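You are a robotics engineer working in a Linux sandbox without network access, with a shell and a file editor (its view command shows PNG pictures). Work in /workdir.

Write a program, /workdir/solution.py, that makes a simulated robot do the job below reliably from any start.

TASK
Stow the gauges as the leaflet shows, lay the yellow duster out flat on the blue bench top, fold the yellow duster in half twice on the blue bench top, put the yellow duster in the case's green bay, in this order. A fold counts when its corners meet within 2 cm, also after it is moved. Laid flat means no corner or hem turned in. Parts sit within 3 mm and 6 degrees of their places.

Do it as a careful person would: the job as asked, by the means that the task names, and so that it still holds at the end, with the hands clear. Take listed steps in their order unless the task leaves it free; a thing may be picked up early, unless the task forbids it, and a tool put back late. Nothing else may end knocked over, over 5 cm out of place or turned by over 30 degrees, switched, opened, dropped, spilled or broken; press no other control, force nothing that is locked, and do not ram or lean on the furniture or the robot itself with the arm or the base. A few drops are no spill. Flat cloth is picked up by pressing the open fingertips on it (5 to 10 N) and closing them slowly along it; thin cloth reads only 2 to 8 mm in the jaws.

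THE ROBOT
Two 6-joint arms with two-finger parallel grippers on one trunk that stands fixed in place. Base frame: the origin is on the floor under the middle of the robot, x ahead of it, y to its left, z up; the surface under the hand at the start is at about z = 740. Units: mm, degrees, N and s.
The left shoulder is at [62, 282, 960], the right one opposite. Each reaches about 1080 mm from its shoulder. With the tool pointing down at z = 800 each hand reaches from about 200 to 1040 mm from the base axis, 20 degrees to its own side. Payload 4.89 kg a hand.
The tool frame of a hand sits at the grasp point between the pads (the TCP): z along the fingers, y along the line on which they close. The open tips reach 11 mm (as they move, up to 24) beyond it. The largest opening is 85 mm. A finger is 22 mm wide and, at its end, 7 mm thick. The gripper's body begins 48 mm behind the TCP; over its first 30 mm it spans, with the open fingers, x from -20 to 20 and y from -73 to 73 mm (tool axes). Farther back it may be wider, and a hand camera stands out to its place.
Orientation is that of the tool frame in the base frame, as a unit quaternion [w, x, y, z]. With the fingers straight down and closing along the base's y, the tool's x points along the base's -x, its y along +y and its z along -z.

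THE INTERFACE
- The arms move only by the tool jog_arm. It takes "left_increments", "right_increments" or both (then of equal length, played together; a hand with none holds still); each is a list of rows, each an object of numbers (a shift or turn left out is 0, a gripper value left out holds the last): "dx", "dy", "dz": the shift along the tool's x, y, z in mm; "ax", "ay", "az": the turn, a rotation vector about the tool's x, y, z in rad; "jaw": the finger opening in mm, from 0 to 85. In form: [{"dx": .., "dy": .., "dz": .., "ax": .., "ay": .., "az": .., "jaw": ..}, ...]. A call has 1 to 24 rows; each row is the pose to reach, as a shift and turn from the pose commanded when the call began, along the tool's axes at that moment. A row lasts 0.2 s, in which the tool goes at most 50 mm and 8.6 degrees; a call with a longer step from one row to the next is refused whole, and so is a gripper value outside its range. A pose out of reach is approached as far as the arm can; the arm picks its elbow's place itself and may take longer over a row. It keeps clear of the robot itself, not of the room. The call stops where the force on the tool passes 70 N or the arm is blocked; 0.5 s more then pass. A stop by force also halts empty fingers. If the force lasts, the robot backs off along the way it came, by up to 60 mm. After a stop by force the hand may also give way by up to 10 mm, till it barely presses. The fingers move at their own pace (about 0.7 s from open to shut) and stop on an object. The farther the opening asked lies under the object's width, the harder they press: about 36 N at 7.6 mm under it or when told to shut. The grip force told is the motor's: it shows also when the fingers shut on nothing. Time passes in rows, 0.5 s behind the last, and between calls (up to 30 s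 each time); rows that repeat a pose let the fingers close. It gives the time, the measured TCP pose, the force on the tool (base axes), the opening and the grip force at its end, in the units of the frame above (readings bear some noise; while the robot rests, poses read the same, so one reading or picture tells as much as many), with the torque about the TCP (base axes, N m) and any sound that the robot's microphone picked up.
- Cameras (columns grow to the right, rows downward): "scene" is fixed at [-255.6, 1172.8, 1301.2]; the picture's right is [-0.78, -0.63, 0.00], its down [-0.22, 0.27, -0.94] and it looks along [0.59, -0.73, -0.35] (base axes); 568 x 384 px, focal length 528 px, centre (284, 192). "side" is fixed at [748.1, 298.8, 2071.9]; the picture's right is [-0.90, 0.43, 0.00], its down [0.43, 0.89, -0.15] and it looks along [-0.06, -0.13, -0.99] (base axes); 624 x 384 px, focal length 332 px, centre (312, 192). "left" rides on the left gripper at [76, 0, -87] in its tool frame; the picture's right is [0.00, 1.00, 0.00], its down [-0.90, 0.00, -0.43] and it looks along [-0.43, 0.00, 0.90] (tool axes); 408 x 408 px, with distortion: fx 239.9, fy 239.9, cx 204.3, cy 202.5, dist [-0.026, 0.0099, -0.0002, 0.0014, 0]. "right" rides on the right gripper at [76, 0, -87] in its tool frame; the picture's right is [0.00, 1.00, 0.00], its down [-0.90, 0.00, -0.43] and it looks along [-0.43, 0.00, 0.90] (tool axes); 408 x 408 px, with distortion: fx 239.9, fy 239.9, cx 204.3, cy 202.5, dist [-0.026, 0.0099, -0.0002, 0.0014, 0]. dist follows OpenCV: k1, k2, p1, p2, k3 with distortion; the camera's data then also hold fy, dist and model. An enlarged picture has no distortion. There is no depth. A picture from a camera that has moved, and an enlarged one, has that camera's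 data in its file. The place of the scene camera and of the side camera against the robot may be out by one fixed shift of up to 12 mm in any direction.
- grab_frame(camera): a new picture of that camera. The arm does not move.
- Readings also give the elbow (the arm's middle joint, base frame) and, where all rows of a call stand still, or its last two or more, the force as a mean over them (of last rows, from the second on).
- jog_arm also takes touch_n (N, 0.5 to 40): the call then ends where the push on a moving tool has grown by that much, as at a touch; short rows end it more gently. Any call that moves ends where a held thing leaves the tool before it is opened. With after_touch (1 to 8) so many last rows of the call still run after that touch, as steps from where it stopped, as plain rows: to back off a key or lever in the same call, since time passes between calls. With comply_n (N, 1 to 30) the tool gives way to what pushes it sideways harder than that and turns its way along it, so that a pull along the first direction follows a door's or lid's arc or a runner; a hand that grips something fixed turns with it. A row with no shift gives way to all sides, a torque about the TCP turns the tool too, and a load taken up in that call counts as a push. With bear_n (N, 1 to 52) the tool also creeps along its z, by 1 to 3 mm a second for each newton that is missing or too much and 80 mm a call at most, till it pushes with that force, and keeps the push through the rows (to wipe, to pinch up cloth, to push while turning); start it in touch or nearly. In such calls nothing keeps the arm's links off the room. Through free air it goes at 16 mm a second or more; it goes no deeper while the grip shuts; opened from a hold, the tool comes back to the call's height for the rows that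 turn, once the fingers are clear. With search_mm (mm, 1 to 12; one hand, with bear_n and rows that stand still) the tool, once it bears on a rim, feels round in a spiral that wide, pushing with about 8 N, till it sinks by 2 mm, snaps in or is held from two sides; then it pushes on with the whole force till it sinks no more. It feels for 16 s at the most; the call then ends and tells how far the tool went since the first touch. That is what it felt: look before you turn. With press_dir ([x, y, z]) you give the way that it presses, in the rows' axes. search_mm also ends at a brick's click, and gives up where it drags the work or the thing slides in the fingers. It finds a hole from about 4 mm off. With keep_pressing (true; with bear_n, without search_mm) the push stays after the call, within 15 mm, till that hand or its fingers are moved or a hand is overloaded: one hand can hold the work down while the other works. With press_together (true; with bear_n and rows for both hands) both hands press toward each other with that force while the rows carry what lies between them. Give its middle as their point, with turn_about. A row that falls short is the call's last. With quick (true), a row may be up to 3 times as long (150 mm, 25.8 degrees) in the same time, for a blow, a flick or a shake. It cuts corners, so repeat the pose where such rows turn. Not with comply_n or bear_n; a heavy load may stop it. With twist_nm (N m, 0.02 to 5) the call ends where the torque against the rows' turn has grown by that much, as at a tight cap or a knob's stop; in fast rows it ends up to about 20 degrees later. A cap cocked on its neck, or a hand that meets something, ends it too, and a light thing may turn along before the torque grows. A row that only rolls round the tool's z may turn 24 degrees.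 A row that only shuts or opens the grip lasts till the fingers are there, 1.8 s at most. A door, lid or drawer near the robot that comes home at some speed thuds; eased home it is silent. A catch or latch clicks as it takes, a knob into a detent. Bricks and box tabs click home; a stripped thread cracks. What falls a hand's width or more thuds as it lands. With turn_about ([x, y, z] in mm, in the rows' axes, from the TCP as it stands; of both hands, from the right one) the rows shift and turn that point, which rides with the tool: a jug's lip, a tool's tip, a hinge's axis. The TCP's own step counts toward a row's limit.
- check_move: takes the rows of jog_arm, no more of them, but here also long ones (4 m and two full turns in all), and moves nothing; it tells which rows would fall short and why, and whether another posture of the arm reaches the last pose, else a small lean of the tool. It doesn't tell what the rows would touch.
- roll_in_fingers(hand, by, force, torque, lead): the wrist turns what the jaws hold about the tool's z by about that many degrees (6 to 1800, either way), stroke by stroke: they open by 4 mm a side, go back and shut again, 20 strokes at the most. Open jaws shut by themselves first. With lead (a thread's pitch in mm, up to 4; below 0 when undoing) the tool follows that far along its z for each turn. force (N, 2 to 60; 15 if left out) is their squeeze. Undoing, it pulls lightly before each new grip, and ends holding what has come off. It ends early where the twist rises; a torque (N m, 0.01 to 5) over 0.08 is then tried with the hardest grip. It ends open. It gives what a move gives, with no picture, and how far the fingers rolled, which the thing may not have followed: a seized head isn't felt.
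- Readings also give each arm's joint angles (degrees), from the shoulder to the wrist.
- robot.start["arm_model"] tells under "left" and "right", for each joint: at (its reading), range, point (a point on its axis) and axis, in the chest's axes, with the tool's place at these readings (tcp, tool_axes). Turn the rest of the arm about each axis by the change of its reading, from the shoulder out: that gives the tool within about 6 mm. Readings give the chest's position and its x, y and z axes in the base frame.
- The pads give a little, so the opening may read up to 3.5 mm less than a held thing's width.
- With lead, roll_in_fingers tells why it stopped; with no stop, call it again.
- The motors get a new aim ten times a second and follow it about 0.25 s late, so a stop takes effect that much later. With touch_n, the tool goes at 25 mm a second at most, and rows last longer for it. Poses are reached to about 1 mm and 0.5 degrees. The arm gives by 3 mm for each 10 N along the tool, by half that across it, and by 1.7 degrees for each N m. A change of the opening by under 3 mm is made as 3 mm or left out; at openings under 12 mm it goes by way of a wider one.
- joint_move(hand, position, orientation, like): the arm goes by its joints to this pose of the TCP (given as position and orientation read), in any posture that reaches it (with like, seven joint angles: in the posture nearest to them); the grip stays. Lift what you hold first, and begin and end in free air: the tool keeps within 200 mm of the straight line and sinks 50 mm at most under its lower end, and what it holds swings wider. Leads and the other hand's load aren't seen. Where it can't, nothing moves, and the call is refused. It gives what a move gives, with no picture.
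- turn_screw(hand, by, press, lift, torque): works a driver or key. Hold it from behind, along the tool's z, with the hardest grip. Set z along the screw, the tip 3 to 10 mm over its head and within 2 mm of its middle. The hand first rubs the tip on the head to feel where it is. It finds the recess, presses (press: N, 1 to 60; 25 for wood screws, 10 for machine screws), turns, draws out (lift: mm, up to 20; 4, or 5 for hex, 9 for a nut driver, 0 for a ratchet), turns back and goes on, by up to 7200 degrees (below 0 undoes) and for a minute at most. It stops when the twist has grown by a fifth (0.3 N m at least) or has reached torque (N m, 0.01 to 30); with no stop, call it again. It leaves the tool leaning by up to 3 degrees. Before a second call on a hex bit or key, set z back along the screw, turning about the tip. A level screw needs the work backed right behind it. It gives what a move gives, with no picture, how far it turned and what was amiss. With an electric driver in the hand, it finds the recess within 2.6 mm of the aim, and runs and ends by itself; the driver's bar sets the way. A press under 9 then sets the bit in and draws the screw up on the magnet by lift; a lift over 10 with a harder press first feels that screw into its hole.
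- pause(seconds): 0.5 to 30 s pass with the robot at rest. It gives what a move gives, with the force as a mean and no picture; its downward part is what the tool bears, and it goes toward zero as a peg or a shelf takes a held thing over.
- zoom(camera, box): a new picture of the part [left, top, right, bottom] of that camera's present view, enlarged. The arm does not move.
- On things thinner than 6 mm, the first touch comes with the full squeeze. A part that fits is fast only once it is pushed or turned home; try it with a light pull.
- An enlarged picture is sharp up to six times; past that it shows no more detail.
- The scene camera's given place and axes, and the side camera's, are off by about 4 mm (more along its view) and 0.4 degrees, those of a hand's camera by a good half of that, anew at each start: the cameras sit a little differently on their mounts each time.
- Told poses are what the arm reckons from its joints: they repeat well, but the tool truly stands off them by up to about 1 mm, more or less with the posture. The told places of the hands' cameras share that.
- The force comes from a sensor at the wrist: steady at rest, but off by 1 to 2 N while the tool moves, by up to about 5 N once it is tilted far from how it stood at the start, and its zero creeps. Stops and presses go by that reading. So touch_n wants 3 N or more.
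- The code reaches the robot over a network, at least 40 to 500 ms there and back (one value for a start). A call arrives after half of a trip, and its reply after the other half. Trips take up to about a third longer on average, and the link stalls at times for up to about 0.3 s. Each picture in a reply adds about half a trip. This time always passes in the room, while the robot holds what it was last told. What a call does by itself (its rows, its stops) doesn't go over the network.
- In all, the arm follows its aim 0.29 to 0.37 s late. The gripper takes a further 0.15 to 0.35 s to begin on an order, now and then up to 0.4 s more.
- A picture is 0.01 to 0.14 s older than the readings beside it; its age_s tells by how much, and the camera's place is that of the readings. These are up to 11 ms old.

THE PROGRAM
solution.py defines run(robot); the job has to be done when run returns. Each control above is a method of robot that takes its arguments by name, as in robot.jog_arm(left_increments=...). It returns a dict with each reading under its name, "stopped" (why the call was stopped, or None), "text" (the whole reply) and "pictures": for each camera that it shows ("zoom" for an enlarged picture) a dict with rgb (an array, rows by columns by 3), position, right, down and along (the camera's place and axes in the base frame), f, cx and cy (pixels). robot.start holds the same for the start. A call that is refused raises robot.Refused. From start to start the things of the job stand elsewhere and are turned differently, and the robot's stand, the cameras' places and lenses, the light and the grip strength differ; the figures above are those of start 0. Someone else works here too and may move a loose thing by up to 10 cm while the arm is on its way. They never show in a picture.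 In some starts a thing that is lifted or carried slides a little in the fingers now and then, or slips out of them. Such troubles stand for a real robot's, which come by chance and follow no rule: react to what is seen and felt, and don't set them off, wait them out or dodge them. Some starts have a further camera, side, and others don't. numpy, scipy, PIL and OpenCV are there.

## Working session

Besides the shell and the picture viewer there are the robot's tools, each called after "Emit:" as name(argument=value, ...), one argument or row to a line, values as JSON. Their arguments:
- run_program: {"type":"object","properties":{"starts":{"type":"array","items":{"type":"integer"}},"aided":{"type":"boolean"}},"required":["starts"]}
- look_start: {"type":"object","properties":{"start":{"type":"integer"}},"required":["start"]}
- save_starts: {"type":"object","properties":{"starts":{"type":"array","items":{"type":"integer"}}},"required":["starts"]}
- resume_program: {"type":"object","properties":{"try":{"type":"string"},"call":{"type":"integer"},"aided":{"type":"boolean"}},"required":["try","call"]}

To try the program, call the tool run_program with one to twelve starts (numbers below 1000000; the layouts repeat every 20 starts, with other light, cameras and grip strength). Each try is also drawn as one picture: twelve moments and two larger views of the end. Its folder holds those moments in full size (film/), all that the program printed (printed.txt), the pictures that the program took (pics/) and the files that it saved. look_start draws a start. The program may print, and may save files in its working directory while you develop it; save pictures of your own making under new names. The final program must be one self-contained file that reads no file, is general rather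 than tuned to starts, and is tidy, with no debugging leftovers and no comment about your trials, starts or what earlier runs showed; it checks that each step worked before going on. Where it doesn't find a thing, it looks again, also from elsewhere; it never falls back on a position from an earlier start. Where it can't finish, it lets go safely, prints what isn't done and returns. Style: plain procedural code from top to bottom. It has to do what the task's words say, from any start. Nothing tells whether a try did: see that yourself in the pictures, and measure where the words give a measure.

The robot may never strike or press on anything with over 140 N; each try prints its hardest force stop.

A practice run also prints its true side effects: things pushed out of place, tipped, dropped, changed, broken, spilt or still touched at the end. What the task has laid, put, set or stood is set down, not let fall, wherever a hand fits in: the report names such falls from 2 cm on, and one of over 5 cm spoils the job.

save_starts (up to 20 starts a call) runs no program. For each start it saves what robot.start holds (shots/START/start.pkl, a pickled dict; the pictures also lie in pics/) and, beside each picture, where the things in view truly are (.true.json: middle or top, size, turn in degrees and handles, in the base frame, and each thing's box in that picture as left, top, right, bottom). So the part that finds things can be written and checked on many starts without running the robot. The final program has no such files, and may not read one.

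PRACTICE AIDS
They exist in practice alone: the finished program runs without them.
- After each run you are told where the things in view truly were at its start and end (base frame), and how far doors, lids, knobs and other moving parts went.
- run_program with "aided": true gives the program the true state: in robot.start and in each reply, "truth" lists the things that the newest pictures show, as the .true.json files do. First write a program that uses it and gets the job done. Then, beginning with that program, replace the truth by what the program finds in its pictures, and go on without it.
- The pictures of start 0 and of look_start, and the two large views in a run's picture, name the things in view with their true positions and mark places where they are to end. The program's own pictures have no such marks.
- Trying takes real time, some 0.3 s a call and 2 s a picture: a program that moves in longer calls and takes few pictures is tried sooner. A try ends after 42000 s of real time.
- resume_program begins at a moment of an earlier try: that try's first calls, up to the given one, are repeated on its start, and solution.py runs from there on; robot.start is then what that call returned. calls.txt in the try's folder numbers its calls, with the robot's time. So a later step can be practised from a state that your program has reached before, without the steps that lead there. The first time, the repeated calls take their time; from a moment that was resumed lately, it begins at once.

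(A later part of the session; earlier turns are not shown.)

```bash
cd /workdir; sed -n 830,1330p solution.py
```

```text
    pictures, outlines, pixels = [], [], []
    for yaw, offset, height in ((-70.0, (95.0, 30.0), 190.0), (0.0, (125.0, 0.0), 150.0), (70.0, (95.0, -30.0), 190.0)):
        go_to(rig, "right", at_height(on_case(rig, offset), BENCH + height), downward(yaw), 85.0)
        picture = take_closeup(rig, "right", at_height(on_case(rig, (95.0, 0.0)), BENCH + DECK), 125.0)
        pose = fit_case(rig, picture, 12.0, 0.3)
        if pose is None:
            return False
        pictures.append(picture)
        outlines.append(unhidden(rig, picture, case_outline(), pose, 0.0))
        pixels.append(project(picture, placed(outlines[-1], pose)[:, :3]))

    def views_of(values):
        return [(corrected(picture, values[3:]), placed(outline, values[:3]))
                for picture, outline in zip(pictures, outlines)]

    def misses(values):
        return np.concatenate([(project(picture, outline[:, :3]) - seen).ravel() for (picture, outline), seen
                               in zip(views_of(values), pixels)] + [values[3:] * [2, 2, 2, 20, 20, 20]])

    values = least_squares(misses, np.r_[pose, np.zeros(6)]).x
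    values, share = refine(pictures, views_of, values, (3.5, 2.5, 1.5), (0, 0, 0, 0.2, 0.2, 0.2, 6, 6, 6))
    if share < 0.75:
        return False
    rig.case, rig.camera_fix["right"] = values[:3], values[3:]
    return True


def find_everything(rig):
    """Surveys the bench, from other points of view each time, till the case and the leaflet are found."""
    for _ in range(4):
        shift = (0.0, 45.0, -45.0)[rig.surveys % 3]
        rig.surveys += 1
        if survey(rig, shift) and (rig.camera_fix["right"].any() or calibrate(rig)):
            return
    raise Stuck("the case and its leaflet were not found")


def relocate_case(rig):
    """Makes sure that the case still stands where it was."""
    go_to(rig, "right", at_height(on_case(rig, (110.0, 0.0)), BENCH + 190.0), downward(), 85.0)
    picture = take_closeup(rig, "right", at_height(on_case(rig, (95.0, 0.0)), BENCH + DECK), 135.0)
    pose = fit_case(rig, picture, 8.0, 0.5)
    if pose is None:
        find_everything(rig)
    else:
        rig.case = pose


def plan_grip(rig, spot):
    """The roomiest way to take a standing gauge; the right hand, upright, where it can."""
    kind = GAUGES[spot.name]
    if kind.shape == "vee":
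        ways = [(wrap(spot.yaw + turn, 180.0), width) for turn, width in ((0.0, 28.0), (90.0, 36.0))]
    else:
        ways = [(turn, kind.grip) for turn in np.arange(-90.0, 91.0, 15.0)]
    grips = []
    for hand in HANDS:
        for pitch in (0.0, -12.0, -24.0):
            for yaw, width in ways:
                turn = downward(yaw, pitch)
                tips = BENCH + kind.tips + 11.0 * np.sin(np.radians(-pitch))
                place = at_height(spot.xy, tips) - turn[:, 2] * tip_reach(width)
                room = room_round(rig, place + hand_hull(width + 10.0) @ turn.T, spot)
                direct = hand == "right" and pitch == 0.0
                merit = room_merit(room) + 14 * direct + pitch / 8 - abs(yaw) / 45 - 3 * (width > kind.grip)
                if stretch(hand, place + CARRY * UP, turn) < 0.965 and room > -3.0:
                    grips.append(SimpleNamespace(name=spot.name, hand=hand, place=place, turn=turn, width=width,
                                                 direct=direct, fallen=False, pitch=pitch, yaw=yaw, merit=merit))
    return max(grips, key=lambda grip: grip.merit, default=None)


def hover_over(rig, xy):
    """Brings a hand's camera as nearly over this point as it goes; gives that hand."""
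    options = [(length((back, side)) + 90.0 * (hand == "left"), hand, at_height(xy + (-back, side), BENCH + 140.0))
               for hand in HANDS for back in np.arange(0.0, 301.0, 15.0) for side in (0.0, -30.0, 30.0)]
    hull = hand_hull(85.0) @ downward().T
    for _, hand, place in sorted(options, key=lambda option: option[0]):
        if stretch(hand, place, downward()) < 0.965 and leaflet_gaps(rig, place + hull).min() > 18:
            go_to(rig, hand, place, downward(), 85.0)
            return hand
    return None


def forget(rig, spot):
    rig.loose = [known for known in rig.loose if known is not spot]


def inspect(rig, spot):
    """Looks closely at a loose thing and at what lies round it; tells whether it is there."""
    hand = hover_over(rig, spot.xy)
    for radius in (75.0, 150.0) if hand else ():
        picture = take_closeup(rig, hand, at_height(spot.xy, BENCH + 20), radius)
        seen = spot_gauges(rig, picture, make_grid(spot.xy - radius, spot.xy + radius, 1.0))
        rest = [known for known in rig.loose if known is not spot]
        fresh = [new for new in seen if all(length(new.xy - known.xy) > 20 for known in rest)]
        fresh.sort(key=lambda new: length(new.xy - spot.xy))
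        rig.loose += fresh[1:]
        if not fresh:
            continue
        elsewhere = length(fresh[0].xy - spot.xy) > 25
        spot.xy, spot.red = fresh[0].xy, fresh[0].red
        if elsewhere or radius > 75.0:
            hand = hover_over(rig, spot.xy) or hand
            picture = take_closeup(rig, hand, at_height(spot.xy, BENCH + 20), 75.0)
        found = case_gaps(rig, spot.xy)[0] > 0 and identify(picture, spot)
        spot.stands = bool(found) and found[0] in unstowed(rig)
        if spot.stands:
            spot.name, spot.xy, spot.yaw = found[0], found[1][:2], found[1][2]
        return True
    return False


def in_grip(rig, held):
    return abs(opening(rig, held.hand) - held.width + 0.5) < 2.5


def see_held(rig, held, play):
    """Measures how the gauge sits in the fingers, and tells whether it shows there.

    One that seems to have moved across them by more than play has slid along them."""
    kind, hand = GAUGES[held.name], held.hand
    origin, frame = position(rig, hand), axes(rig, hand)
    picture = take_closeup(rig, hand, origin + frame @ (held.foot + held.lie[:, 2] * (kind.height - 8.0)), 42.0)
    model = moved(gauge_outline(held.name, bearing(held.lie.T @ (CAMERA_AT - held.foot))), held.lie, held.foot)
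    model = model[(np.abs(model[:, 1]) < held.width / 2 - 1.2) | (model[:, 0] > 16)]
    field = edge_field(picture, 2.0)

    def shifted(shift):
        return moved(model, frame, origin + frame @ shift)

    def fitted(forward, down, stiffness):
        shifts = np.stack(np.meshgrid(forward, np.arange(-3.0, 3.1, 0.5), down), -1).reshape(-1, 3)
        start = shifts[match(picture, field, shifted(np.zeros(3)), shifts @ frame.T).argmax()]
        return refine([picture], lambda shift: [(picture, shifted(shift))], start, (6.0, 4.0, 2.5), stiffness)[0]

    shift = fitted(np.arange(-8.0, 8.1, 0.4), 0.0, (0.02, 0.02, 50.0))
    if abs(shift[0]) > play:
        shift = fitted(0.0, np.arange(-12.0, 14.1, 0.5), (50.0, 0.02, 0.02))
    score = match(picture, field, shifted(shift))[0]
    if score > 0.45:
        held.foot = held.foot + shift
    return score > 0.45


def close_on(rig, held, height):
    """Comes down on the gauge from this far above and grips it; goes back up unless it then has it."""
    hand, above = held.hand, held.place + height * UP
    go_to(rig, hand, above, held.turn, held.width + 10.0)
    move(rig, hand, held.place, held.turn, step=5.0, touch_n=4.0)
    if position(rig, hand)[2] < held.place[2] + 3.0:
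        set_jaws(rig, [hand], held.width - 9.0)
        if in_grip(rig, held):
            return True
    set_jaws(rig, [hand], held.width + 10.0)
    move(rig, hand, above, held.turn)
    return False


def take_gauge(rig, spot):
    """Grips the standing gauge and lifts it; gives what is held, or None."""
    held = plan_grip(rig, spot)
    if held is None or not close_on(rig, held, 54.0 - GAUGES[spot.name].tips):
        return None
    origin, frame = position(rig, held.hand), axes(rig, held.hand)
    held.foot = frame.T @ (at_height(spot.xy, BENCH) - origin) * [1, 0, 1]
    held.lie = frame.T @ spin(UP, held.yaw + 90.0 * (held.width > GAUGES[held.name].grip))
    held.direct &= see_held(rig, held, 99.0)
    forget(rig, spot)
    move(rig, held.hand, origin + CARRY * UP, held.turn, step=25.0)
    return held


def pose_for(held, foot, wanted=None):
    """The tool's pose that stands the held gauge upright on this point; a vee block lies along the wanted bearing."""
    yaw = bearing((downward(0.0, held.pitch) @ held.lie)[:, 0])
    if wanted is not None and GAUGES[held.name].shape == "vee":
        favoured = np.copysign(30.0, held.yaw)
        yaw += favoured + wrap(wanted - yaw - favoured, 180.0)
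    turn = spin(UP, yaw) @ held.lie.T
    return foot - turn @ held.foot, turn


def let_go(rig, held):
    set_jaws(rig, [held.hand], held.width + 7.0)
    lift(rig, [held.hand], BENCH + 100.0)


def free_pose(rig, held):
    """The tool's pose that puts the held gauge on a bare place of the bench, within easy reach."""
    grid, hand = rig.grid, held.hand
    gap = distance_to(grid, ~rig.bench | rig.duster_area | polygon_mask(grid, case_corners(rig))
                      | polygon_mask(grid, leaflet_corners(rig, 0.0)[:, :2]))
    for spot in rig.loose:
        gap = np.minimum(gap, np.linalg.norm(grid.xy - spot.xy, axis=2) - 24.0)
    reach = {each: np.linalg.norm(grid.xy - ARM_BASE[each], axis=2) for each in HANDS}
    beyond = np.abs(reach[hand] - 580.0) - 100.0 if held.fallen else np.maximum(reach[hand], reach["right"]) - 850.0
    way = np.linalg.norm(grid.xy - position(rig, hand)[:2], axis=2)
    merit = np.minimum(gap, 70.0) - np.maximum(beyond, 0.0) - 0.03 * way
    places = grid.xy[::6, ::6].reshape(-1, 2)[np.argsort(-merit[::6, ::6].ravel())[:200]]
    poses = [pose_for(held, at_height(xy, BENCH)) for xy in places]
    return max(poses, key=lambda pose: min(room_round(rig, pose[0] + hand_hull(held.width + 7.0) @ pose[1].T), 12.0))


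def set_down(rig, held):
    """Puts the held gauge down on a free place; notes where it is, also if it fell on the way."""
    hand = held.hand
    if in_grip(rig, held):
        place, turn = free_pose(rig, held)
        if not travel(rig, hand, place + CARRY * UP, turn, step=35.0):
            move(rig, hand, place + 20.0 * UP, turn)
    foot = position(rig, hand) + axes(rig, hand) @ held.foot
    if in_grip(rig, held):
        move(rig, hand, position(rig, hand) - (foot[2] - BENCH + 10.0) * UP, step=2.5, touch_n=4.0)
    rig.loose.append(new_spot(foot, GAUGES[held.name].shape == "plug"))
    rig.loose[-1].name = held.name
    let_go(rig, held)


def sight_seat(rig, held, seat):
    """Holds the gauge over the deck and measures both; tells whether it did."""
    for span in (4.0, 12.0):
        lookout = seat if held.width == GAUGES["vee block"].grip else (max(seat[0], 125.0), seat[1])
        place, turn = pose_for(held, at_height(on_case(rig, lookout), BENCH + CARRY), rig.case[2] + 90.0)
        if travel(rig, "right", place, turn, step=35.0) or not in_grip(rig, held) or not see_held(rig, held, 1.4):
            return False
        picture = take_closeup(rig, "right", at_height(place + 60.0 * turn[:, 0], BENCH + DECK), 95.0)
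        pose = fit_case(rig, picture, span, 0.7, held.foot[2])
        if pose is not None:
            rig.case = pose
            return True
        if span < 12.0:
            find_everything(rig)
    return False


def insert(rig, held):
    """Carries the held gauge to its seat and puts it in; tells whether it is home."""
    kind = GAUGES[held.name]
    seat = next(seat for seat in kind.seats if seat not in rig.filled)
    for _ in range(2):
        if not in_grip(rig, held) or not sight_seat(rig, held, seat):
            break
        home, turn = pose_for(held, at_height(on_case(rig, seat), BENCH + kind.foot), rig.case[2] + 90.0)
        above, entry = at_height(home, position(rig, "right")[2]), home + 16.0 * UP
        if follow(rig, {"right": [(above, turn, None), (entry, turn, None)]}, 20.0):
            continue
        settle(rig, "right", entry, turn)
        move(rig, "right", home - 3.0 * UP, turn, step=1.6, touch_n=11.0)
        if position(rig, "right")[2] < home[2] + 2.5 and in_grip(rig, held):
            let_go(rig, held)
            rig.filled.append(seat)
            return True
        move(rig, "right", position(rig, "right") + 8.0 * UP, step=4.0)
    return False


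# ---------------------------------------------------------------- gauges that have fallen
# A fallen gauge's pose is its middle and its axes, the lie.

RESCUE_LIFT = 90.0


def drums(name):
    """The cylinders (radius, low, high) that make up a round gauge."""
    kind = GAUGES[name]
    if kind.shape == "plug":
        return [(kind.radius, 0.0, 21.5), (7.5, 26.0, 43.5)]
    return [(kind.radius, 0.3, kind.height - 0.3)]


def within(name, points):
    """Which of the points, in the gauge's own frame, lie well inside it."""
    x, y, z = np.moveaxis(points, -1, 0)
    if GAUGES[name].shape == "vee":
        return (np.abs(x) < 17.6) & (np.abs(y) < 13.6) & (z > 0.4) & (z < np.minimum(29.6, 16.4 + 1.15 * np.abs(y)))
    return np.any([(np.hypot(x, y) < radius - 0.4) & (z > low + 0.3) & (z < high - 0.3)
                   for radius, low, high in drums(name)], axis=0)


def fallen_outline(picture, name, middle, lie):
    """The edges that the picture shows of a gauge in any pose, in the base frame."""
    kind = GAUGES[name]
    foot = middle - lie[:, 2] * kind.height / 2
    eye = lie.T @ (picture["position"] - foot)
    if kind.shape == "vee":
        profile = [(-14, 0), (14, 0), (14, 30), (11.45, 30), (0, 17), (-11.45, 30), (-14, 30)]
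        edges = [line((-18, *corner), (18, *corner), 3.0) for corner in profile]
        edges += [line((x, *profile[k - 1]), (x, *profile[k]), 3.0) for x in (-18, 18) for k in (0, 1, 2, 4, 5)]
    else:
        edges = []
        for radius, low, high in drums(name):
            edges += [arc(radius, z, spacing=3.0) for z in (low, high)] + [flanks(radius, low, high, bearing(eye))]
        if kind.shape == "ring":
            edges += [arc(kind.radius - 7.45, z, spacing=3.0) for z in (0.0, kind.height)]
    edges = np.vstack(edges)
    sight = edges[:, None, :3] + np.geomspace(1.0, 40.0, 14)[:, None] * unit(eye)
    return moved(edges[~within(name, sight).any(1)], lie, foot)


def oddness(rig, pictures, points):
    """For each of the points, how much of what the pictures show round it is a loose thing, from 0 to 1."""
    grid = make_grid(points[:, :2].min(0) - 60.0, points[:, :2].max(0) + 60.0, 1.0)
    shares = []
    for picture in pictures:
        odd = cv2.GaussianBlur(odd_patches(rig, picture, grid)[0].astype(np.float32), (0, 0), 6.0)
        shares.append(read_grid(grid, odd, on_spot_level(picture, points)))
    return np.mean(shares, axis=0)


def rough_poses(pictures, name, near, shifts, priors):
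    """The poses, with one edge of the gauge level and its middle shifted from near, that fit the pictures best."""
    fields = [edge_field(picture, 0.9 * pixels_per_mm(picture, near)) for picture in pictures]
    planes = [np.linalg.svd([near - picture["position"]])[2][1:] for picture in pictures]
    cells = [np.unique(np.round(shifts @ plane.T / 2), axis=0, return_inverse=True) for plane in planes]
    found = []
    for axis in np.eye(3)[:1 + (GAUGES[name].shape == "vee")]:
        for tilt in np.arange(0.0, 181.0, 15.0):
            for yaw in np.arange(0.0, 360.0, 15.0) if tilt % 180 or axis[1] else [0.0]:
                lie = spin(UP, yaw) @ spin(axis, tilt)
                scores = priors + np.mean([
                    match(picture, field, fallen_outline(picture, name, near, lie), 2 * steps @ plane)[index.ravel()]
                    for picture, field, plane, (steps, index) in zip(pictures, fields, planes, cells)], axis=0)
                found.append((scores.max(), near + shifts[scores.argmax()], lie))
    return [pose[1:] for pose in sorted(found, key=lambda pose: -pose[0])[:14]]


def fit_fallen(rig, pictures, names, xy):
    """The score, name, middle and lie of the gauge that fits the pictures best round the point."""
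    near, steps = at_height(xy, BENCH + 28.0), np.arange(-24.0, 24.1, 1.5)
    shifts = np.stack(np.meshgrid(steps, steps, steps), -1).reshape(-1, 3)
    priors = 0.3 * oddness(rig, pictures, near + shifts)
    shifts, priors = shifts[priors >= 0.4 * priors.max()], priors[priors >= 0.4 * priors.max()]
    fields = [edge_field(picture, 1.3) for picture in pictures]
    fits = []
    for name in names:
        for middle, lie in rough_poses(pictures, name, near, shifts, priors):
            for reaches in ((10.0, 6.0), (4.0, 2.0)):
                outlines = [fallen_outline(picture, name, middle, lie) for picture in pictures]

                def views_of(values):
                    turn = spin(values[3:], 1.0)
                    return [(picture, moved(outline, turn, middle + values[:3] - turn @ middle))
                            for picture, outline in zip(pictures, outlines)]

                values, _ = refine(pictures, views_of, np.zeros(6), reaches)
                middle, lie = middle + values[:3], spin(values[3:], 1.0) @ lie
            score = np.mean([match(picture, field, fallen_outline(picture, name, middle, lie))[0]
                             for picture, field in zip(pictures, fields)])
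            fits.append((float(score), name, middle, lie))
    return max(fits, key=lambda fit: fit[0])


def ways_to_grip(name, lie):
    """For each way to grip the fallen gauge: the level line along which the jaws close, the width there,
    the grip's place along the gauge's axis from its middle, and half its height when it lies."""
    kind = GAUGES[name]
    if kind.shape == "vee":
        return [(lie[:, k], width, -2.0, half)
                for k, width, half in ((0, 36.0, 14.0), (1, 28.0, 18.0)) if abs(lie[2, k]) < 0.5]
    upright = abs(lie[2, 2]) >= 0.98
    lines = [at_height(heading(way), 0.0) for way in range(0, 180, 15)] if upright else [np.cross(lie[:, 2], UP)]
    places = {"plug": ((15.0, 13.0), (2 * kind.radius, -11.0)), "ring": ((kind.grip, 0.0),),
              "cylinder": ((kind.grip, -11.0), (kind.grip, 0.0), (kind.grip, 11.0))}[kind.shape]
    endwise = [(lie[:, 2], kind.height, 0.0, kind.radius)] if kind.shape != "ring" and abs(lie[2, 2]) < 0.3 else []
    return [(across, width, along, kind.radius) for across in lines for width, along in places] + endwise


def plan_rescues(rig, spot, middle, lie):
    """The grips that take a fallen gauge and put it on the bench, the best first.

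    The hand swings about the line of its jaws in between: to stand the gauge up where it can, else to lay it."""
    name, kind = spot.name, GAUGES[spot.name]
    rests = ((0.0, 0), (90.0, 1), (-90.0, 1), (180.0, 0 if kind.shape in ("ring", "cylinder") else 2))
    grips = []
    for (across, width, along, half), side, pitch, depth in product(
            ways_to_grip(name, lie), (-90.0, 90.0), np.arange(-45.0, 46.0, 15.0), (9.0, 4.5, 1.0, -2.0)):
        yaw = wrap(bearing(across) + side)
        turn, hull = downward(yaw, pitch), hand_hull(width + 10.0)
        place = middle + along * lie[:, 2] + (depth - tip_reach(width)) * turn[:, 2]
        shut = place + hand_hull(width + 1.0) @ turn.T + np.arange(0.0, 40.0, 5.0)[:, None, None] * UP
        room = room_round(rig, place + hull @ turn.T, spot)
        if room < -4.0 or within(name, (shut - middle) @ lie + kind.height / 2 * UP).any():
            continue
        tilt = 90.0 + pitch if width == kind.height else np.degrees(np.arctan2(lie[:2, 2] @ heading(yaw), lie[2, 2]))
        for (rest, turns_left), hand in product(rests, HANDS):
            last = pitch + wrap(rest - tilt)
            foot = turn.T @ (middle - place) - downward(0.0, last)[2] * (half if turns_left == 1 else kind.height / 2)
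            if abs(last) < 52 and ((hull - foot) @ downward(0.0, last)[2]).min() > 2.0 \
                    and WRIST_RANGE[hand][0] < yaw < WRIST_RANGE[hand][1] \
                    and stretch(hand, place + RESCUE_LIFT * UP, turn) < 0.965:
                merit = room_merit(room) - 22 * turns_left + 5 * (hand == "right") + depth / 2 \
                    - (abs(pitch) + abs(last) + max(-pitch, 0.0)) / 20 - abs(yaw) / 60
                grips.append(SimpleNamespace(name=name, hand=hand, place=place, turn=turn, width=width, merit=merit,
                                             yaw=yaw, pitch=last, foot=foot, lie=downward(0.0, last).T, fallen=True))
    return sorted(grips, key=lambda grip: -grip.merit)


def rescue(rig, spot):
    """Measures from four sides how a gauge lies that does not stand on the bench, and takes it to a free place."""
    pictures = []
    for offset in ((60.0, 0.0), (30.0, 110.0), (-70.0, 0.0), (30.0, -110.0)):
        hand = hover_over(rig, spot.xy + offset)
        if hand:
            pictures.append(take_closeup(rig, hand, at_height(spot.xy, SPOT_LEVEL), 62.0))
    names = [name for name in unstowed(rig) if name == spot.name or (GAUGES[name].shape == "plug") == spot.red]
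    if not names or len(pictures) < 2:
        return
    score, name, middle, lie = fit_fallen(rig, pictures, names, spot.xy)
    if score < 0.42:
        return
    spot.name, spot.xy = name, middle[:2]
    grips = plan_rescues(rig, spot, middle, lie)[:40]
    held = next((grip for grip in grips if can_reach(rig, grip.hand, grip.place, grip.turn)), None)
    if held and close_on(rig, held, RESCUE_LIFT):
        forget(rig, spot)
        above = held.place + RESCUE_LIFT * UP
        follow(rig, {held.hand: [(above, held.turn, None), (above, downward(held.yaw), None)]}, 25.0)
        set_down(rig, held)


# ---------------------------------------------------------------- following the leaflet

def check_seats(rig):
    """Looks at the deck, and strikes the seats that show no gauge off the list of the filled ones."""
    go_to(rig, "right", at_height(on_case(rig, (140.0, 0.0)), BENCH + 165.0), downward(), 85.0)
    picture = take_closeup(rig, "right", at_height(on_case(rig, (100.0, 0.0)), BENCH + DECK), 115.0)
    field = edge_field(picture, 1.3)
    for name, kind in GAUGES.items():
        for seat in kind.seats:

            def outline_of(pose):
                outline = standing_outline(picture, name, pose, kind.foot)
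                return outline[outline[:, 2] > BENCH + DECK + 1.0]

            score, pose = search(picture, field, outline_of, on_case(rig, seat), 3.0, 0.5, [rig.case[2] + 90.0])
            if score < 0.55 and seat in rig.filled:
                rig.filled.remove(seat)


def unstowed(rig, shapes=sum(LEAFLET_STEPS, ())):
    return [name for name, kind in GAUGES.items()
            if kind.shape in shapes and any(seat not in rig.filled for seat in kind.seats)]


def stow_step(rig, shapes):
    """Stows the gauges of one of the leaflet's steps."""
    surveys = rig.surveys
    for _ in range(40):
        wanted = unstowed(rig, shapes)
        if not wanted or rig.surveys > surveys + 4:
            break
        likely = [spot for spot in rig.loose if spot.misses < 2
                  and (spot.name in wanted if spot.name else spot.red == ("plug" in shapes))]
        if not likely:
            find_everything(rig)
            continue
        leftward = 1 if "ring" in shapes else -1
        spot = min(likely, key=lambda spot: (spot.misses, spot.name is None, leftward * spot.xy[1]))
        if not inspect(rig, spot):
            forget(rig, spot)
        elif not spot.stands:
            spot.misses += 1
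            rescue(rig, spot)
        elif spot.name in wanted:
            held = take_gauge(rig, spot)
            if held is None:
                spot.misses += 1
            elif not (held.direct and insert(rig, held)):
                set_down(rig, held)


def stow_gauges(rig):
    """Goes through the leaflet's steps, and looks whether every seat then holds its gauge."""
    for shapes in LEAFLET_STEPS:
        stow_step(rig, shapes)
    check_seats(rig)
    if unstowed(rig):
        raise Stuck("not stowed: " + ", ".join(unstowed(rig)))


# ---------------------------------------------------------------- the duster's outline

SIDE = 285.0


def left_of(direction):
    return np.array([-direction[1], direction[0]])


def trace(grid, mask):
    """The mask's outline, anticlockwise, with a point every millimetre."""
    contours, _ = cv2.findContours(mask.astype(np.uint8), cv2.RETR_EXTERNAL, cv2.CHAIN_APPROX_NONE)
    columns, rows = max(contours, key=len)[:, 0].T
    points = ndimage.gaussian_filter1d(grid.xy[rows, columns], 1.2, axis=0, mode="wrap")
    if cv2.contourArea(points.astype(np.float32), True) < 0:
        points = points[::-1]
    points = np.vstack([points, points[:1]])
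    way = np.r_[0.0, np.cumsum(np.linalg.norm(np.diff(points, axis=0), axis=1))]
    return np.stack([np.interp(np.arange(0.0, way[-1] - 0.5), way, points[:, k]) for k in (0, 1)], -1)
```

```bash
cd /workdir; sed -n 1330,1885p solution.py
```

```text
def stretch_of(outline, first, last):
    return outline[np.arange(first, last + 1) % len(outline)]


def bends(outline, reach):
    """By how many degrees the outline turns left at each of its points."""
    ahead, behind = np.roll(outline, -reach, 0) - outline, outline - np.roll(outline, reach, 0)
    return wrap(np.degrees(np.arctan2(ahead[:, 1], ahead[:, 0]) - np.arctan2(behind[:, 1], behind[:, 0])))


def straight_line(points):
    """A point on the line through the points, its direction, and how far the points stray from it."""
    middle = points.mean(0)
    direction = np.linalg.svd(points - middle, full_matrices=False)[2][0]
    direction = direction * np.sign(direction @ (points[-1] - points[0]))
    return middle, direction, float(np.abs((points - middle) @ left_of(direction)).max())


def free_corners(outline):
    """The sharp right angles between straight hems, in their order along the outline."""
    bend = bends(outline, 10)
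    corners = []
    for index in np.flatnonzero((bend > 55) & (bend == ndimage.maximum_filter1d(bend, 31, mode="wrap"))):
        before, incoming, stray_in = straight_line(stretch_of(outline, index - 45, index - 5))
        after, outgoing, stray_out = straight_line(stretch_of(outline, index + 5, index + 45))
        if abs(wrap(bearing(outgoing) - bearing(incoming)) - 90) < 20 and max(stray_in, stray_out) < 3.0:
            xy = before + incoming * ((after - before) @ left_of(outgoing)) / (incoming @ left_of(outgoing))
            if length(xy - outline[index]) < 5.0:
                corners.append(SimpleNamespace(xy=xy, incoming=incoming, outgoing=outgoing))
    return corners


def read_duster(rig, picture, near, z):
    """The duster as the picture shows it from above, if it lies at the height z, or None."""
    grid = make_grid(np.asarray(near) - 330.0, np.asarray(near) + 330.0, 1.0)
    image, seen = from_above(picture, grid, z)
    core = largest(ndimage.binary_opening(is_yellow(image) & seen & (grid.xy[..., 0] > rig.front - 15), iterations=2))
    if core.sum() < 3000:
        return None
    outside, in_bay, _ = case_gaps(rig, grid.xy)
    pale = seen & is_yellowish(image) & (distance_to(grid, core) < 25)
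    off_wood = (outside > 15) | (in_bay > 3)
    mask = ndimage.binary_fill_holes(largest(ndimage.binary_opening(core | pale & off_wood)))
    outline = trace(grid, mask)
    centre, sides, angle = fit_rectangle(outline)
    if sides[0] < sides[1]:
        sides, angle = sides[::-1], angle + 90.0
    cut_off = ndimage.binary_dilation(mask, iterations=4) & ~ndimage.binary_erosion(seen)
    return SimpleNamespace(picture=picture, grid=grid, mask=mask, outline=outline, corners=free_corners(outline),
                           share=mask.sum() / SIDE ** 2, middle=grid.xy[mask].mean(0), whole=not cut_off.any(),
                           centre=centre, sides=sides, angle=wrap(angle, 180.0))


def lies_flat(duster):
    """Whether all four corners show, with straight hems of their full length between them."""
    if len(duster.corners) != 4 or duster.share < 0.95:
        return False
    corners = np.array([corner.xy for corner in duster.corners])
    hems = np.roll(corners, -1, 0) - corners
    dents = np.min([(duster.outline - corner) @ left_of(unit(hem)) for corner, hem in zip(corners, hems)], axis=0)
    return min(map(length, hems)) > SIDE - 12.0 and dents.max() < 7.0


def lies_folded(duster, long, short):
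    """Whether the outline is a full rectangle of these shares of the duster's side, as when the corners meet."""
    excess = duster.sides - SIDE * np.array([long, short])
    return bool(np.all((excess > -14.0) & (excess < 17.0))) and duster.share > 0.93 * long * short \
        and duster.share * SIDE ** 2 > 0.87 * duster.sides.prod()


def slack_hems(duster):
    """The pairs of neighbouring free corners that lie too near together, the nearest first."""
    pairs = [(first, second) for first, second in zip(duster.corners, duster.corners[1:] + duster.corners[:1])
             if 150.0 < length(second.xy - first.xy) < SIDE - 10.0
             and min(first.outgoing @ unit(second.xy - first.xy), second.incoming @ unit(second.xy - first.xy)) > 0.75]
    return sorted(pairs, key=lambda pair: length(pair[1].xy - pair[0].xy))


def creases(duster):
    """The points at which the duster shows the sharp shade of a crease."""
    image, _ = from_above(duster.picture, duster.grid, BENCH + 3.0)
    tone = np.log(image[..., :2].astype(np.float32).mean(2) + 25.0)
    shade = cv2.GaussianBlur(tone, (0, 0), 5.0) - cv2.GaussianBlur(tone, (0, 0), 1.5)
    return duster.grid.xy[(shade > 0.025) & (distance_to(duster.grid, ~duster.mask) > 9.0)]


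def ragged_side(duster, combed):
    """The bearing of the side with the most cloth turned in; combed tells that the near side was just done."""
    ways = duster.angle + 90.0 * np.arange(4)
    outward = heading(ways)
    clean = sum((unit(corner.xy - duster.middle) for corner in duster.corners), np.zeros(2))
    reach = duster.outline @ outward
    depths = reach.max(0) - reach
    dents = np.array([depths[depths.argmin(1) == side, side].mean() for side in range(4)])
    points = creases(duster)
    creased = ((points - duster.centre) @ outward).sum(0) / (len(points) + 100.0)
    missing = np.maximum(SIDE - 8.0 - np.ptp(reach, axis=0), 0.0)
    needs = (missing + dents + creased / 2) / 25.0 - 3.0 * (len(duster.corners) < 4) * clean @ outward
    return ways[np.argmax(needs - 100.0 * combed * (np.abs(wrap(ways - 180.0)) < 45.0))]


# ---------------------------------------------------------------- spreading the duster

GLIDE_PUSH = 5.0


def tips_at(xy, z, turn, jaw):
    """The waypoint that has the middle between the fingertips at this place."""
    return at_height(xy, z) - turn[:, 2] * tip_reach(jaw), turn, jaw


def lead(rig, routes, step=35.0):
    """Like follow, for a way that has to be free."""
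    if max(stretch(hand, place, turn) for hand, route in routes.items() for place, turn, _ in route) > 0.985:
        raise Stuck("a place is out of reach")
    insist(follow(rig, routes, step))


def beside_case(rig, gap):
    """The y that lies this far to the left of the case."""
    return case_corners(rig)[:, 1].max() + gap


def hand_for(places, z):
    """The right hand if it reaches all these places with ease, else the one that reaches them better."""
    needs = {hand: max(stretch(hand, at_height(xy, z), downward()) for xy in places) for hand in HANDS}
    return "right" if needs["right"] < 0.92 else min(needs, key=needs.get)


def watch(rig, xy, radius):
    """A picture from above of what lies within radius of the point; the right hand takes it where it reaches."""
    height, turn = 2.3 * radius, downward()
    for hand, aside in (("right", 0.0), ("right", -0.25), ("left", 0.0)):
        place = at_height(xy + height * np.array([-0.177, aside]), BENCH + height) - turn @ CAMERA_AT
        if stretch(hand, place, turn) < 0.95 and (hand == "left" or place[1] < 230):
            break
    while stretch(hand, place, turn) > 0.95:
        place[:2] -= 10.0 * unit(place[:2] - ARM_BASE[hand])
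    go_to(rig, hand, place, turn, 85.0)
    return take_closeup(rig, hand, at_height(xy, BENCH), 1.25 * radius)


def find_duster(rig, radius=215.0, z=BENCH + 3.0):
    """Looks for the duster where it was last, then all along the bench."""
    for xy in [rig.duster_at] + [np.array([rig.front + 200.0, y]) for y in (300.0, 0.0, 550.0, -300.0)]:
        for attempt in range(3):
            picture = watch(rig, xy, radius)
            duster = read_duster(rig, picture, xy, z)
            if duster is None:
                break
            if duster.whole or attempt == 2:
                rig.duster_at = duster.middle
                return duster
            xy, radius = duster.centre, min(radius + 40.0, 235.0)
        radius = 215.0
    raise Stuck("the duster was not found")


def touch_down(rig, hand, xy, turn, jaw):
    """Sets the open fingertips on whatever lies at this place; gives the wrist's torque from before that."""
    go_to(rig, hand, *tips_at(xy, BENCH + 85.0, turn, jaw))
    stopped = follow(rig, {hand: [tips_at(xy, BENCH + 38.0, turn, jaw)]}, 20.0)
    unloaded = np.array(rig.reading[hand + "_wrist_torque"])
    if not stopped:
        follow(rig, {hand: [tips_at(xy, BENCH - 5.0, turn, jaw)]}, 5.0, touch_n=4.0)
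    return unloaded


def level_fingers(rig, hand, yaw, unloaded):
    """Rolls the hand till both fingertips bear on the cloth, also where it is unevenly thick; gives the roll."""
    roll, change = 0.0, 0.0
    for _ in range(6):
        jog(rig, {hand: [(position(rig, hand), downward(yaw, 0.0, roll), None)] * 4}, bear_n=GLIDE_PUSH)
        lever = 1000.0 * (rig.reading[hand + "_wrist_torque"] - unloaded)[:2] @ heading(yaw) / GLIDE_PUSH
        if abs(lever) < 24.0:
            break
        change = -change / 2 if change * lever < 0 else change or np.copysign(1.4, lever)
        roll += change
    return roll


def glide(rig, xy, legs, jaw=85.0):
    """Slides the duster under two fingertips pressed on it at xy; each leg is (place, turn since the start).

    The fingertips end side by side along the bench's edge, as nearly as the wrist allows."""
    hand = hand_for([xy] + [place for place, _ in legs], BENCH + 110.0)
    low, high = WRIST_RANGE[hand]
    total = legs[-1][1]
    yaw = min(np.arange(max(low, low - total), min(high, high - total), 1.0),
              key=lambda yaw: abs(wrap(yaw + total, 180.0)) + abs(yaw + total) / 20)
    roll = level_fingers(rig, hand, yaw, touch_down(rig, hand, xy, downward(yaw), jaw))
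    turned = 0.0
    for place, angle in legs:
        turn, here = downward(yaw + angle, 0.0, roll), position(rig, hand)
        target = np.array([max(place[0], rig.front + 22.0 + abs(turn[0, 1]) * jaw / 2), place[1], here[2]])
        halfway = ((here + target) / 2, downward(yaw + (turned + angle) / 2, 0.0, roll), None)
        follow(rig, {hand: [halfway] + [(target, turn, None)] * 2}, 18.0, bear_n=GLIDE_PUSH)
        turned = angle
    lift(rig, [hand], BENCH + 110.0)


def press_point(duster, wanted, margin):
    """The place nearest to the wanted one that lies margin inside the duster's outline, or as far as any does."""
    depth = distance_to(duster.grid, ~duster.mask)
    inner = duster.grid.xy[depth >= min(margin, depth.max() - 2.0)]
    return inner[np.linalg.norm(inner - wanted, axis=1).argmin()]


def comb(rig, duster, way):
    """Turns that side of the duster to the bench's front edge, lets it hang over, and draws it back."""
    xy = press_point(duster, duster.centre - 40.0 * heading(way), 60.0)
    angle = wrap(180.0 - way)
    y = beside_case(rig, 225.0)
    glide(rig, xy, [(np.array([rig.front + x, y]), angle) for x in (190.0, 0.0, 238.0)])
    rig.duster_at = np.array([rig.front + 190.0, y])


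def pull_taut(rig, first, second):
    """Presses on two neighbouring corners, one with each hand, and draws them apart till their hem is straight."""
    along = unit(second.xy - first.xy)
    middle = (first.xy + second.xy) / 2
    middle[1] = max(middle[1], beside_case(rig, SIDE / 2 + 15.0))
    jaw, starts, ends = 30.0, {}, {}
    for corner, hem, sign in ((first, first.outgoing, 1.0), (second, second.incoming, -1.0)):
        hand = "right" if sign * along[1] > 0 else "left"
        taut = middle - sign * (SIDE / 2 + 3.0) * along
        for poses, xy, way in ((starts, corner.xy, hem), (ends, taut, along)):
            poses[hand] = (xy + 19.0 * sign * way + 32.0 * left_of(way), downward(bearing(sign * way), -12.0))
    lift(rig, HANDS, 940.0)
    for heights, step in (((900.0, BENCH + 25.0), 35.0), ((BENCH + 5.0,), 5.0)):
        lead(rig, {hand: [tips_at(xy, z, turn, jaw) for z in heights] for hand, (xy, turn) in starts.items()}, step)
    jog(rig, {hand: [(position(rig, hand), axes(rig, hand), None)] * 4 for hand in HANDS}, bear_n=GLIDE_PUSH)
    follow(rig, {hand: [(at_height(tips_at(xy, 0.0, turn, jaw)[0], position(rig, hand)[2]), turn, None)] * 2
                 for hand, (xy, turn) in ends.items()}, 7.0, bear_n=GLIDE_PUSH)
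    lift(rig, HANDS, BENCH + 110.0)


def rub(rig, hands, first, last):
    """Presses the fingertips on the cloth and leads them slowly along it, from the first opening to the last."""
    turns = {hand: axes(rig, hand) for hand in hands}
    for jaws in ([first] * 6, np.r_[np.arange(first, last, np.copysign(4.0, last - first)), [last] * 3]):
        jog(rig, {hand: [(position(rig, hand), turns[hand], jaw) for jaw in jaws] for hand in hands}, bear_n=8.0)


def shake_out(rig, duster, home):
    """Pinches the duster's upper layer near its rim, lifts it till it hangs open, and lets it down at home."""
    rim = duster.outline[np.linalg.norm(duster.outline - duster.middle, axis=1).argmax()]
    xy = press_point(duster, rim, 32.0)
    hand = hand_for([xy, home + [90.0, 0.0]], BENCH + 330.0)
    turn = downward(wrap(bearing(rim - duster.middle), 180.0))
    touch_down(rig, hand, xy, turn, 44.0)
    rub(rig, [hand], 44.0, 0.0)
    if opening(rig, hand) > 1.7:
        top = in_reach(hand, at_height(xy, BENCH + 400.0), turn)
        lead(rig, {hand: [(top, turn, None)] + [tips_at(home + [x, 0.0], BENCH + z, downward(), 0.0)
                                                for x, z in ((-90, 370), (-40, 200), (90, 30))]}, 22.0)
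        rig.duster_at = home
    set_jaws(rig, [hand], 50.0)
    lift(rig, [hand], BENCH + 140.0)


def askew(pair):
    """By how many degrees the line through two corners runs askew to the bench's front edge."""
    return wrap(bearing(pair[1].xy - pair[0].xy) - 90.0, 180.0)


def square_up(rig, duster, pair, home):
    """Slides the duster to home, with the hem between these corners along the bench's front edge."""
    xy = press_point(duster, duster.centre, 60.0)
    glide(rig, xy, [(home + spin(UP, -askew(pair))[:2, :2] @ (xy - duster.centre), -askew(pair))])
    rig.duster_at = home


def spread(rig):
    """Combs and pulls the duster out till it lies flat on the bench; gives it as it then lies."""
    home = np.array([rig.front + 185.0, beside_case(rig, 205.0)])
    last, combed, best, idle = None, False, 0.0, 0
    for _ in range(50):
        duster = find_duster(rig)
        on_bench = duster.outline[:, 0].min() > rig.front + 3.0
        if on_bench and lies_flat(duster):
            return duster
        best, idle = (duster.share, 0) if duster.share > best + 0.015 else (best, idle + 1)
        pairs = slack_hems(duster) if last is square_up or last and idle % 3 < 2 else []
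        ready = [pair for pair in pairs if on_bench and abs(askew(pair)) < 35.0 and length(duster.centre - home) < 75.0]
        turned = [pair for pair in pairs if all(pair is not each for each in ready)]
        bunched = last is None and duster.sides[0] < 175.0 or case_gaps(rig, duster.middle)[0] < 50.0
        if bunched or idle > (15 if best > 0.75 else 7):
            shake_out(rig, duster, home)
            last, combed, best = shake_out, False, 0.0
        elif ready and not (idle and last is pull_taut):
            pull_taut(rig, *ready[0])
            last = pull_taut
        elif turned and last is not square_up:
            square_up(rig, duster, turned[0], home)
            last, combed = square_up, False
        else:
            comb(rig, duster, ragged_side(duster, combed))
            last, combed = comb, True
    raise Stuck("the duster would not lie flat")


# ---------------------------------------------------------------- folding the duster and putting it away
# A hold gives each hand its place to the left of the hold's middle and its axes; the jaws close along x.
# Positive tilt leans the wrists toward +x; yaw turns the whole hold about the vertical.

OVERHANG = 21.0
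GRIP_GAP = 3.0
GRIP_TILT = -34.0
RELEASE_DRIFT = np.array([13.5, -2.5])


def two_hands(half):
    lean = 8.0 if half < 70 else 0.0
    return {"left": (half, downward(-90.0, -lean)), "right": (-half, downward(90.0, -lean))}


def station(hold, xy, z, tilt=0.0, jaw=0.0, yaw=0.0, apart=0.0):
    return {hand: tips_at(xy + np.sign(offset) * max(abs(offset), apart) * heading(yaw + 90.0), z,
                          spin(UP, yaw) @ spin([0, 1, 0], tilt) @ turn, jaw)
            for hand, (offset, turn) in hold.items()}


def by_hand(stations):
    return {hand: [each[hand] for each in stations] for hand in stations[0]}


def holding(rig, hold):
    return all(opening(rig, hand) > 1.2 for hand in hold)


def put_down(rig, hands):
    """Lowers the hands, with whatever they hold, onto what lies beneath, lets go there and lifts them."""
    nearest = min(position(rig, hand)[0] for hand in hands)
    shift = np.array([max(rig.front + 150.0 - nearest, 0.0), 0.0, 0.0])
    follow(rig, {hand: [(at_height(position(rig, hand) + shift, max(position(rig, hand)[2], BENCH + 60.0)),
                         axes(rig, hand), None)] for hand in hands}, 20.0)
    follow(rig, {hand: [(at_height(position(rig, hand), BENCH + 30.0), axes(rig, hand), None)] for hand in hands},
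           5.0, touch_n=5.0)
    set_jaws(rig, hands, max(opening(rig, hand) for hand in hands) + 30.0)
    lift(rig, hands, 940.0)


def carry(rig, hold, stations, step):
    """Carries the cloth through the stations; puts it down if a hand has lost it, and tells whether it got there."""
    if not follow(rig, by_hand(stations), step) and holding(rig, hold):
        return True
    put_down(rig, list(hold))
    return False


def release(rig, hold, xy, z, tilt, yaw=0.0, sweep=42.0):
    """Opens the jaws and draws them off the way they lean, so that the upper finger strokes the end down."""
    away = np.sign(tilt) * heading(yaw)
    rise = np.sin(np.radians(abs(tilt))) / 2
    jog(rig, by_hand([station(hold, xy, z + jaw * rise, tilt, jaw, yaw) for jaw in (8, 14, 20, 26, 32, 32, 32, 32)]))
    way = ((sweep, 32.0 * rise + 30.0 - sweep / 2, 1 - sweep / 120), (sweep + 10.0, 80.0, 0.25))
    lead(rig, by_hand([station(hold, xy + off * away, z + up, lean * tilt, 32.0, yaw) for off, up, lean in way]), 10.0)
    lead(rig, by_hand([station(hold, xy, 940.0, 0.0, 32.0, yaw, apart=140.0)]))


def shorter_half(rig, hand):
    """How far the pinched duster reaches from the hand's jaws, on the side where that is less."""
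    band = make_grid((-150.0, -20.0), (150.5, 0.0), 1.0)
    band.xy = position(rig, hand)[:2] + band.xy @ axes(rig, hand)[:2, 1::-1].T
    image, _ = from_above(take_frame(rig, hand), band, BENCH + 1.0)
    cloth = np.flatnonzero((is_yellowish(image) & (band.xy[..., 0] > rig.front)).mean(1) > 0.5) - 150.0
    return min(-cloth[0], cloth[-1]) if len(cloth) else 0.0


def pinch_middle(rig, hold, centre, yaw, leeway):
    """Pinches up the flat duster's middle line; smooths it out again if a half is snagged or short."""
    span = 52.0
    lift(rig, HANDS, 960.0)
    lead(rig, by_hand([station(hold, centre, z, 0.0, span, yaw) for z in (920.0, 760.0)]))
    lead(rig, by_hand([station(hold, centre, BENCH + 6.0, 0.0, span, yaw)]), 5.0)
    rub(rig, HANDS, span, 0.0)
    lead(rig, by_hand([station(hold, centre, BENCH + 32.0, yaw=yaw)] * 3), 10.0)
    if holding(rig, hold) and all(shorter_half(rig, hand) > (SIDE - span) / 2 - leeway for hand in HANDS):
        return True
    lead(rig, by_hand([station(hold, centre, BENCH + 6.0, yaw=yaw)]), 5.0)
    rub(rig, HANDS, 0.0, 80.0)
    lift(rig, HANDS, BENCH + 110.0)
    return False


def fold_in_half(rig, duster, leeway):
    """Lifts the flat duster by its middle line, so that both halves hang, and lays them down together.

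    Tells whether it did; it does not if a half is shorter than it should be by more than leeway."""
    yaw, centre = wrap(duster.angle, 90.0), duster.centre
    width = np.ptp(duster.outline @ heading(yaw + 90.0))
    hold = two_hands(width / 2 - 16.0)
    crease = np.array([rig.front + 150.0, beside_case(rig, width / 2 + 32.0)])
    while stretch("right", *station(hold, crease + [8.0, 0.0], 790.0, 40.0)["right"][:2]) > 0.975:
        crease[0] -= 3.0
    edge = np.array([rig.front, crease[1]])
    way = [station(hold, centre, 925.0, yaw=yaw)] + [station(hold, xy + [x, 0.0], z, tilt) for xy, x, z, tilt in (
        (edge, -55, 925, 10), (edge, -55, 845, 20), (edge, 0, 830, 35), (edge, 60, 800, 40),
        (crease, -35, 772, 40), (crease, 0, 756, 40))]
    if not (pinch_middle(rig, hold, centre, yaw, leeway) and carry(rig, hold, way, 16.0)):
        return False
    release(rig, hold, crease, 756.0, 40.0)
    rig.duster_at = crease - [55.0, 0.0]
    return True


def measure_front(rig, duster):
    """Finds the bench's front edge to either side of the duster."""
    grid = make_grid((rig.front - 15.0, duster.centre[1] - 160.0), (rig.front + 15.0, duster.centre[1] + 160.0), 0.5)
    image, seen = from_above(duster.picture, grid, BENCH)
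    bare = (seen & (read_grid(duster.grid, distance_to(duster.grid, duster.mask), grid.xy) > 10)).all(0)
    if bare.sum() > 40:
        blue = np.median(image[:, bare, 2].astype(float) - image[:, bare, 0], axis=1)
        rig.front = float(grid.xy[ndimage.gaussian_filter1d(blue, 2.0, order=1).argmax(), 0, 0])


def clamp_end(rig, hold, y, layers):
    """Scoops up the end that juts over the bench's edge and grips it; tells whether all its layers are held."""
    edge = np.array([rig.front - GRIP_GAP, y])

    def lower_tip_at(x, z, jaw):
        along, up = jaw / 2 * heading(-GRIP_TILT)
        return station(hold, edge + [x + along, 0.0], z + up, GRIP_TILT, jaw)

    lift(rig, hold, 960.0)
    if "left" not in hold:
        insist(park(rig, "left"))
    lead(rig, by_hand([station(hold, edge + [x, 0.0], z, tilt, 85.0, apart=apart) for x, z, tilt, apart in
                       ((70, 950, 0, 140), (45, 880, -15, 0), (0, 800, GRIP_TILT, 0), (0, 745, GRIP_TILT, 0))]))
    lead(rig, by_hand([lower_tip_at(x, z, 85.0) for x, z in ((-32, 702), (-6, 703), (-5, 728), (0, 746))]), 6.0)
    jog(rig, by_hand([lower_tip_at(0.0, 746.0, jaw) for jaw in np.r_[np.arange(85.0, 0.0, -6.0), np.zeros(6)]]))
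    lead(rig, by_hand([station(hold, edge + [5.0, 0.0], BENCH + 25.0, GRIP_TILT)] * 3), 8.0)
    if all(0.85 * layers < opening(rig, hand) < 7.0 for hand in hold):
        return True
    release(rig, hold, edge + [5.0, 0.0], BENCH + 20.0, GRIP_TILT, sweep=10.0)
    return False


def take_end(rig, duster, shape, forward, hold, aside):
    """Turns the folded duster's side at the bearing forward to +x, slides its near end over the bench's edge,
    and takes it there, aside from its middle. Gives the duster as it lay, or None if it is not of that shape."""
    y = max(beside_case(rig, 98.0), -20.0)
    for attempt in range(8):
        if not lies_folded(duster, *shape):
            break
        way = wrap(duster.angle, 90.0) + (0.0 if attempt else forward)
        jut = rig.front - np.percentile(duster.outline[:, 0], 6.0)
        if attempt and abs(way) < 2.5 and abs(jut - OVERHANG) < 3.5 and abs(duster.centre[1] - y) < 8:
            if clamp_end(rig, hold, duster.centre[1] + aside, 1 / np.prod(shape)):
                return duster
        else:
            half = -np.percentile((duster.outline - duster.centre) @ heading(way), 6.0)
            rig.duster_at = np.array([rig.front - OVERHANG + half, y])
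            clear = np.array([rig.front + 170.0, y + 85.0])
            legs = [(clear, 0.0), (clear, -way)] if abs(way) > 10 else []
            glide(rig, duster.centre, legs + [(rig.duster_at, -way)])
        duster = find_duster(rig, 90.0 + 80.0 * shape[0])
        measure_front(rig, duster)
    return None


def fold_again(rig):
    """Carries the once folded duster's one end over to the other; tells whether it did."""
    hold = two_hands(48.0)
    strip = take_end(rig, find_duster(rig, 170.0), (1.0, 0.5), 90.0, hold, 0.0)
    if strip is None:
        return False
    y = strip.centre[1]
    near, far = np.percentile(strip.outline[:, 0], [6.0, 94.0])
    start = np.array([rig.front - GRIP_GAP, y])
    end = np.array([far - (start[0] - near), y + (far - near) / 2 * heading(strip.angle)[1]]) - RELEASE_DRIFT
    way = ((0.08, 790, -30), (0.27, 825, -18), (0.5, 840, 0), (0.73, 820, 13), (0.92, 780, 23), (1.0, 756, 25))
    if not carry(rig, hold, [station(hold, start + share * (end - start), z, tilt) for share, z, tilt in way], 12.0):
        return False
    release(rig, hold, end, 756.0, 25.0)
    rig.duster_at = np.array([far - 72.0, y])
    return True


def lay_in_bay(rig):
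    """Takes the twice folded duster beside its four corners, and draws it over the case's wall into the bay.

    Tells whether it then lies there, still folded."""
    hold, aside = {"right": (0.0, downward(-90.0))}, 24.0
    packet = find_duster(rig, 130.0)
    relocate_case(rig)
    packet = take_end(rig, packet, (0.5, 0.5), 180.0, hold, -aside)
    if packet is None:
        return False
    yaw = rig.case[2] + 90.0
    edge = np.array([rig.front, packet.centre[1] - aside])
    end = on_case(rig, BAY_MIDDLE + [aside - 5.0, -42.0])
    rise = [station(hold, edge + [x, 0.0], z, tilt) for x, z, tilt in ((10, 800, -34), (60, 895, -30))]
    way = [station(hold, end + offset * heading(yaw), z, tilt, yaw=yaw) for offset, z, tilt in
           ((205, 895, -30), (190, 870, -32), (135, 848, -38), (75, 824, -42), (26, 796, -42), (0, 768, -40))]
    if not (carry(rig, hold, rise + way[:1], 16.0) and carry(rig, hold, way[1:], 11.0)):
        return False
    release(rig, hold, end, 768.0, -40.0, yaw, sweep=16.0)
    rig.duster_at = on_case(rig, BAY_MIDDLE)
    packet = find_duster(rig, 130.0, BENCH + BAY_FLOOR + 7.0)
    off_middle = np.abs((packet.outline - on_case(rig, BAY_MIDDLE)) @ spin(UP, rig.case[2])[:2, :2]).max()
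    return lies_folded(packet, 0.5, 0.5) and off_middle < BAY_HALF + 6.0


def put_duster_away(rig):
    """Lays the duster flat, folds it twice and puts it in the bay; each stage first looks at the last one's work."""
    if not any(fold_in_half(rig, spread(rig), leeway) for leeway in (7.0, 8.0, 9.0, 11.0)):
        raise Stuck("the duster could not be taken up by its middle")
    if not fold_again(rig):
        raise Stuck("the duster's corners do not meet")
    if not lay_in_bay(rig):
        raise Stuck("the duster does not lie neatly folded in the bay")


# ---------------------------------------------------------------- the job

def stand_clear(rig):
    """Sets down what the hands still hold, and takes them out of the way."""
    rig.reading = rig.robot.pause(seconds=0.5)
    busy = [hand for hand in HANDS if gripping(rig, hand)]
    if busy:
        put_down(rig, busy)
    for hand in HANDS:
        park(rig, hand)


def persist(rig, step):
    """Does the step, and begins it anew after a setback; gives the last setback if it never got through."""
    for _ in range(4):
        try:
            step(rig)
            return None
        except Exception as setback:
            trouble = str(setback) or repr(setback)
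            stand_clear(rig)
    return trouble


def run(robot):
    """The rig carries the robot, its latest reading and all that has been seen; till seen, the leaflet is far off."""
    rig = SimpleNamespace(robot=robot, reading=robot.start, camera_fix={hand: np.zeros(6) for hand in HANDS},
                          grid=make_grid((200.0, -800.0), (1300.0, 800.0), 2.5), surveys=0, filled=[], loose=[],
                          front=0.0, leaflet=np.array([2000.0, 0.0, 0.0]))
    rig.lenses = {hand: robot.grab_frame(camera=hand)["pictures"][hand] for hand in HANDS}
    steps = ((find_everything, "find the case"), (stow_gauges, "stow the gauges"),
             (put_duster_away, "spread the duster, fold it twice and put it in the bay"))
    for number, (step, _) in enumerate(steps):
        trouble = persist(rig, step)
        if trouble:
            print(f"Not done: {'; '.join(what for _, what in steps[number:])} ({trouble}).")
            return
    stand_clear(rig)
    print("Done: the gauges are stowed, and the duster lies folded in the bay.")
```

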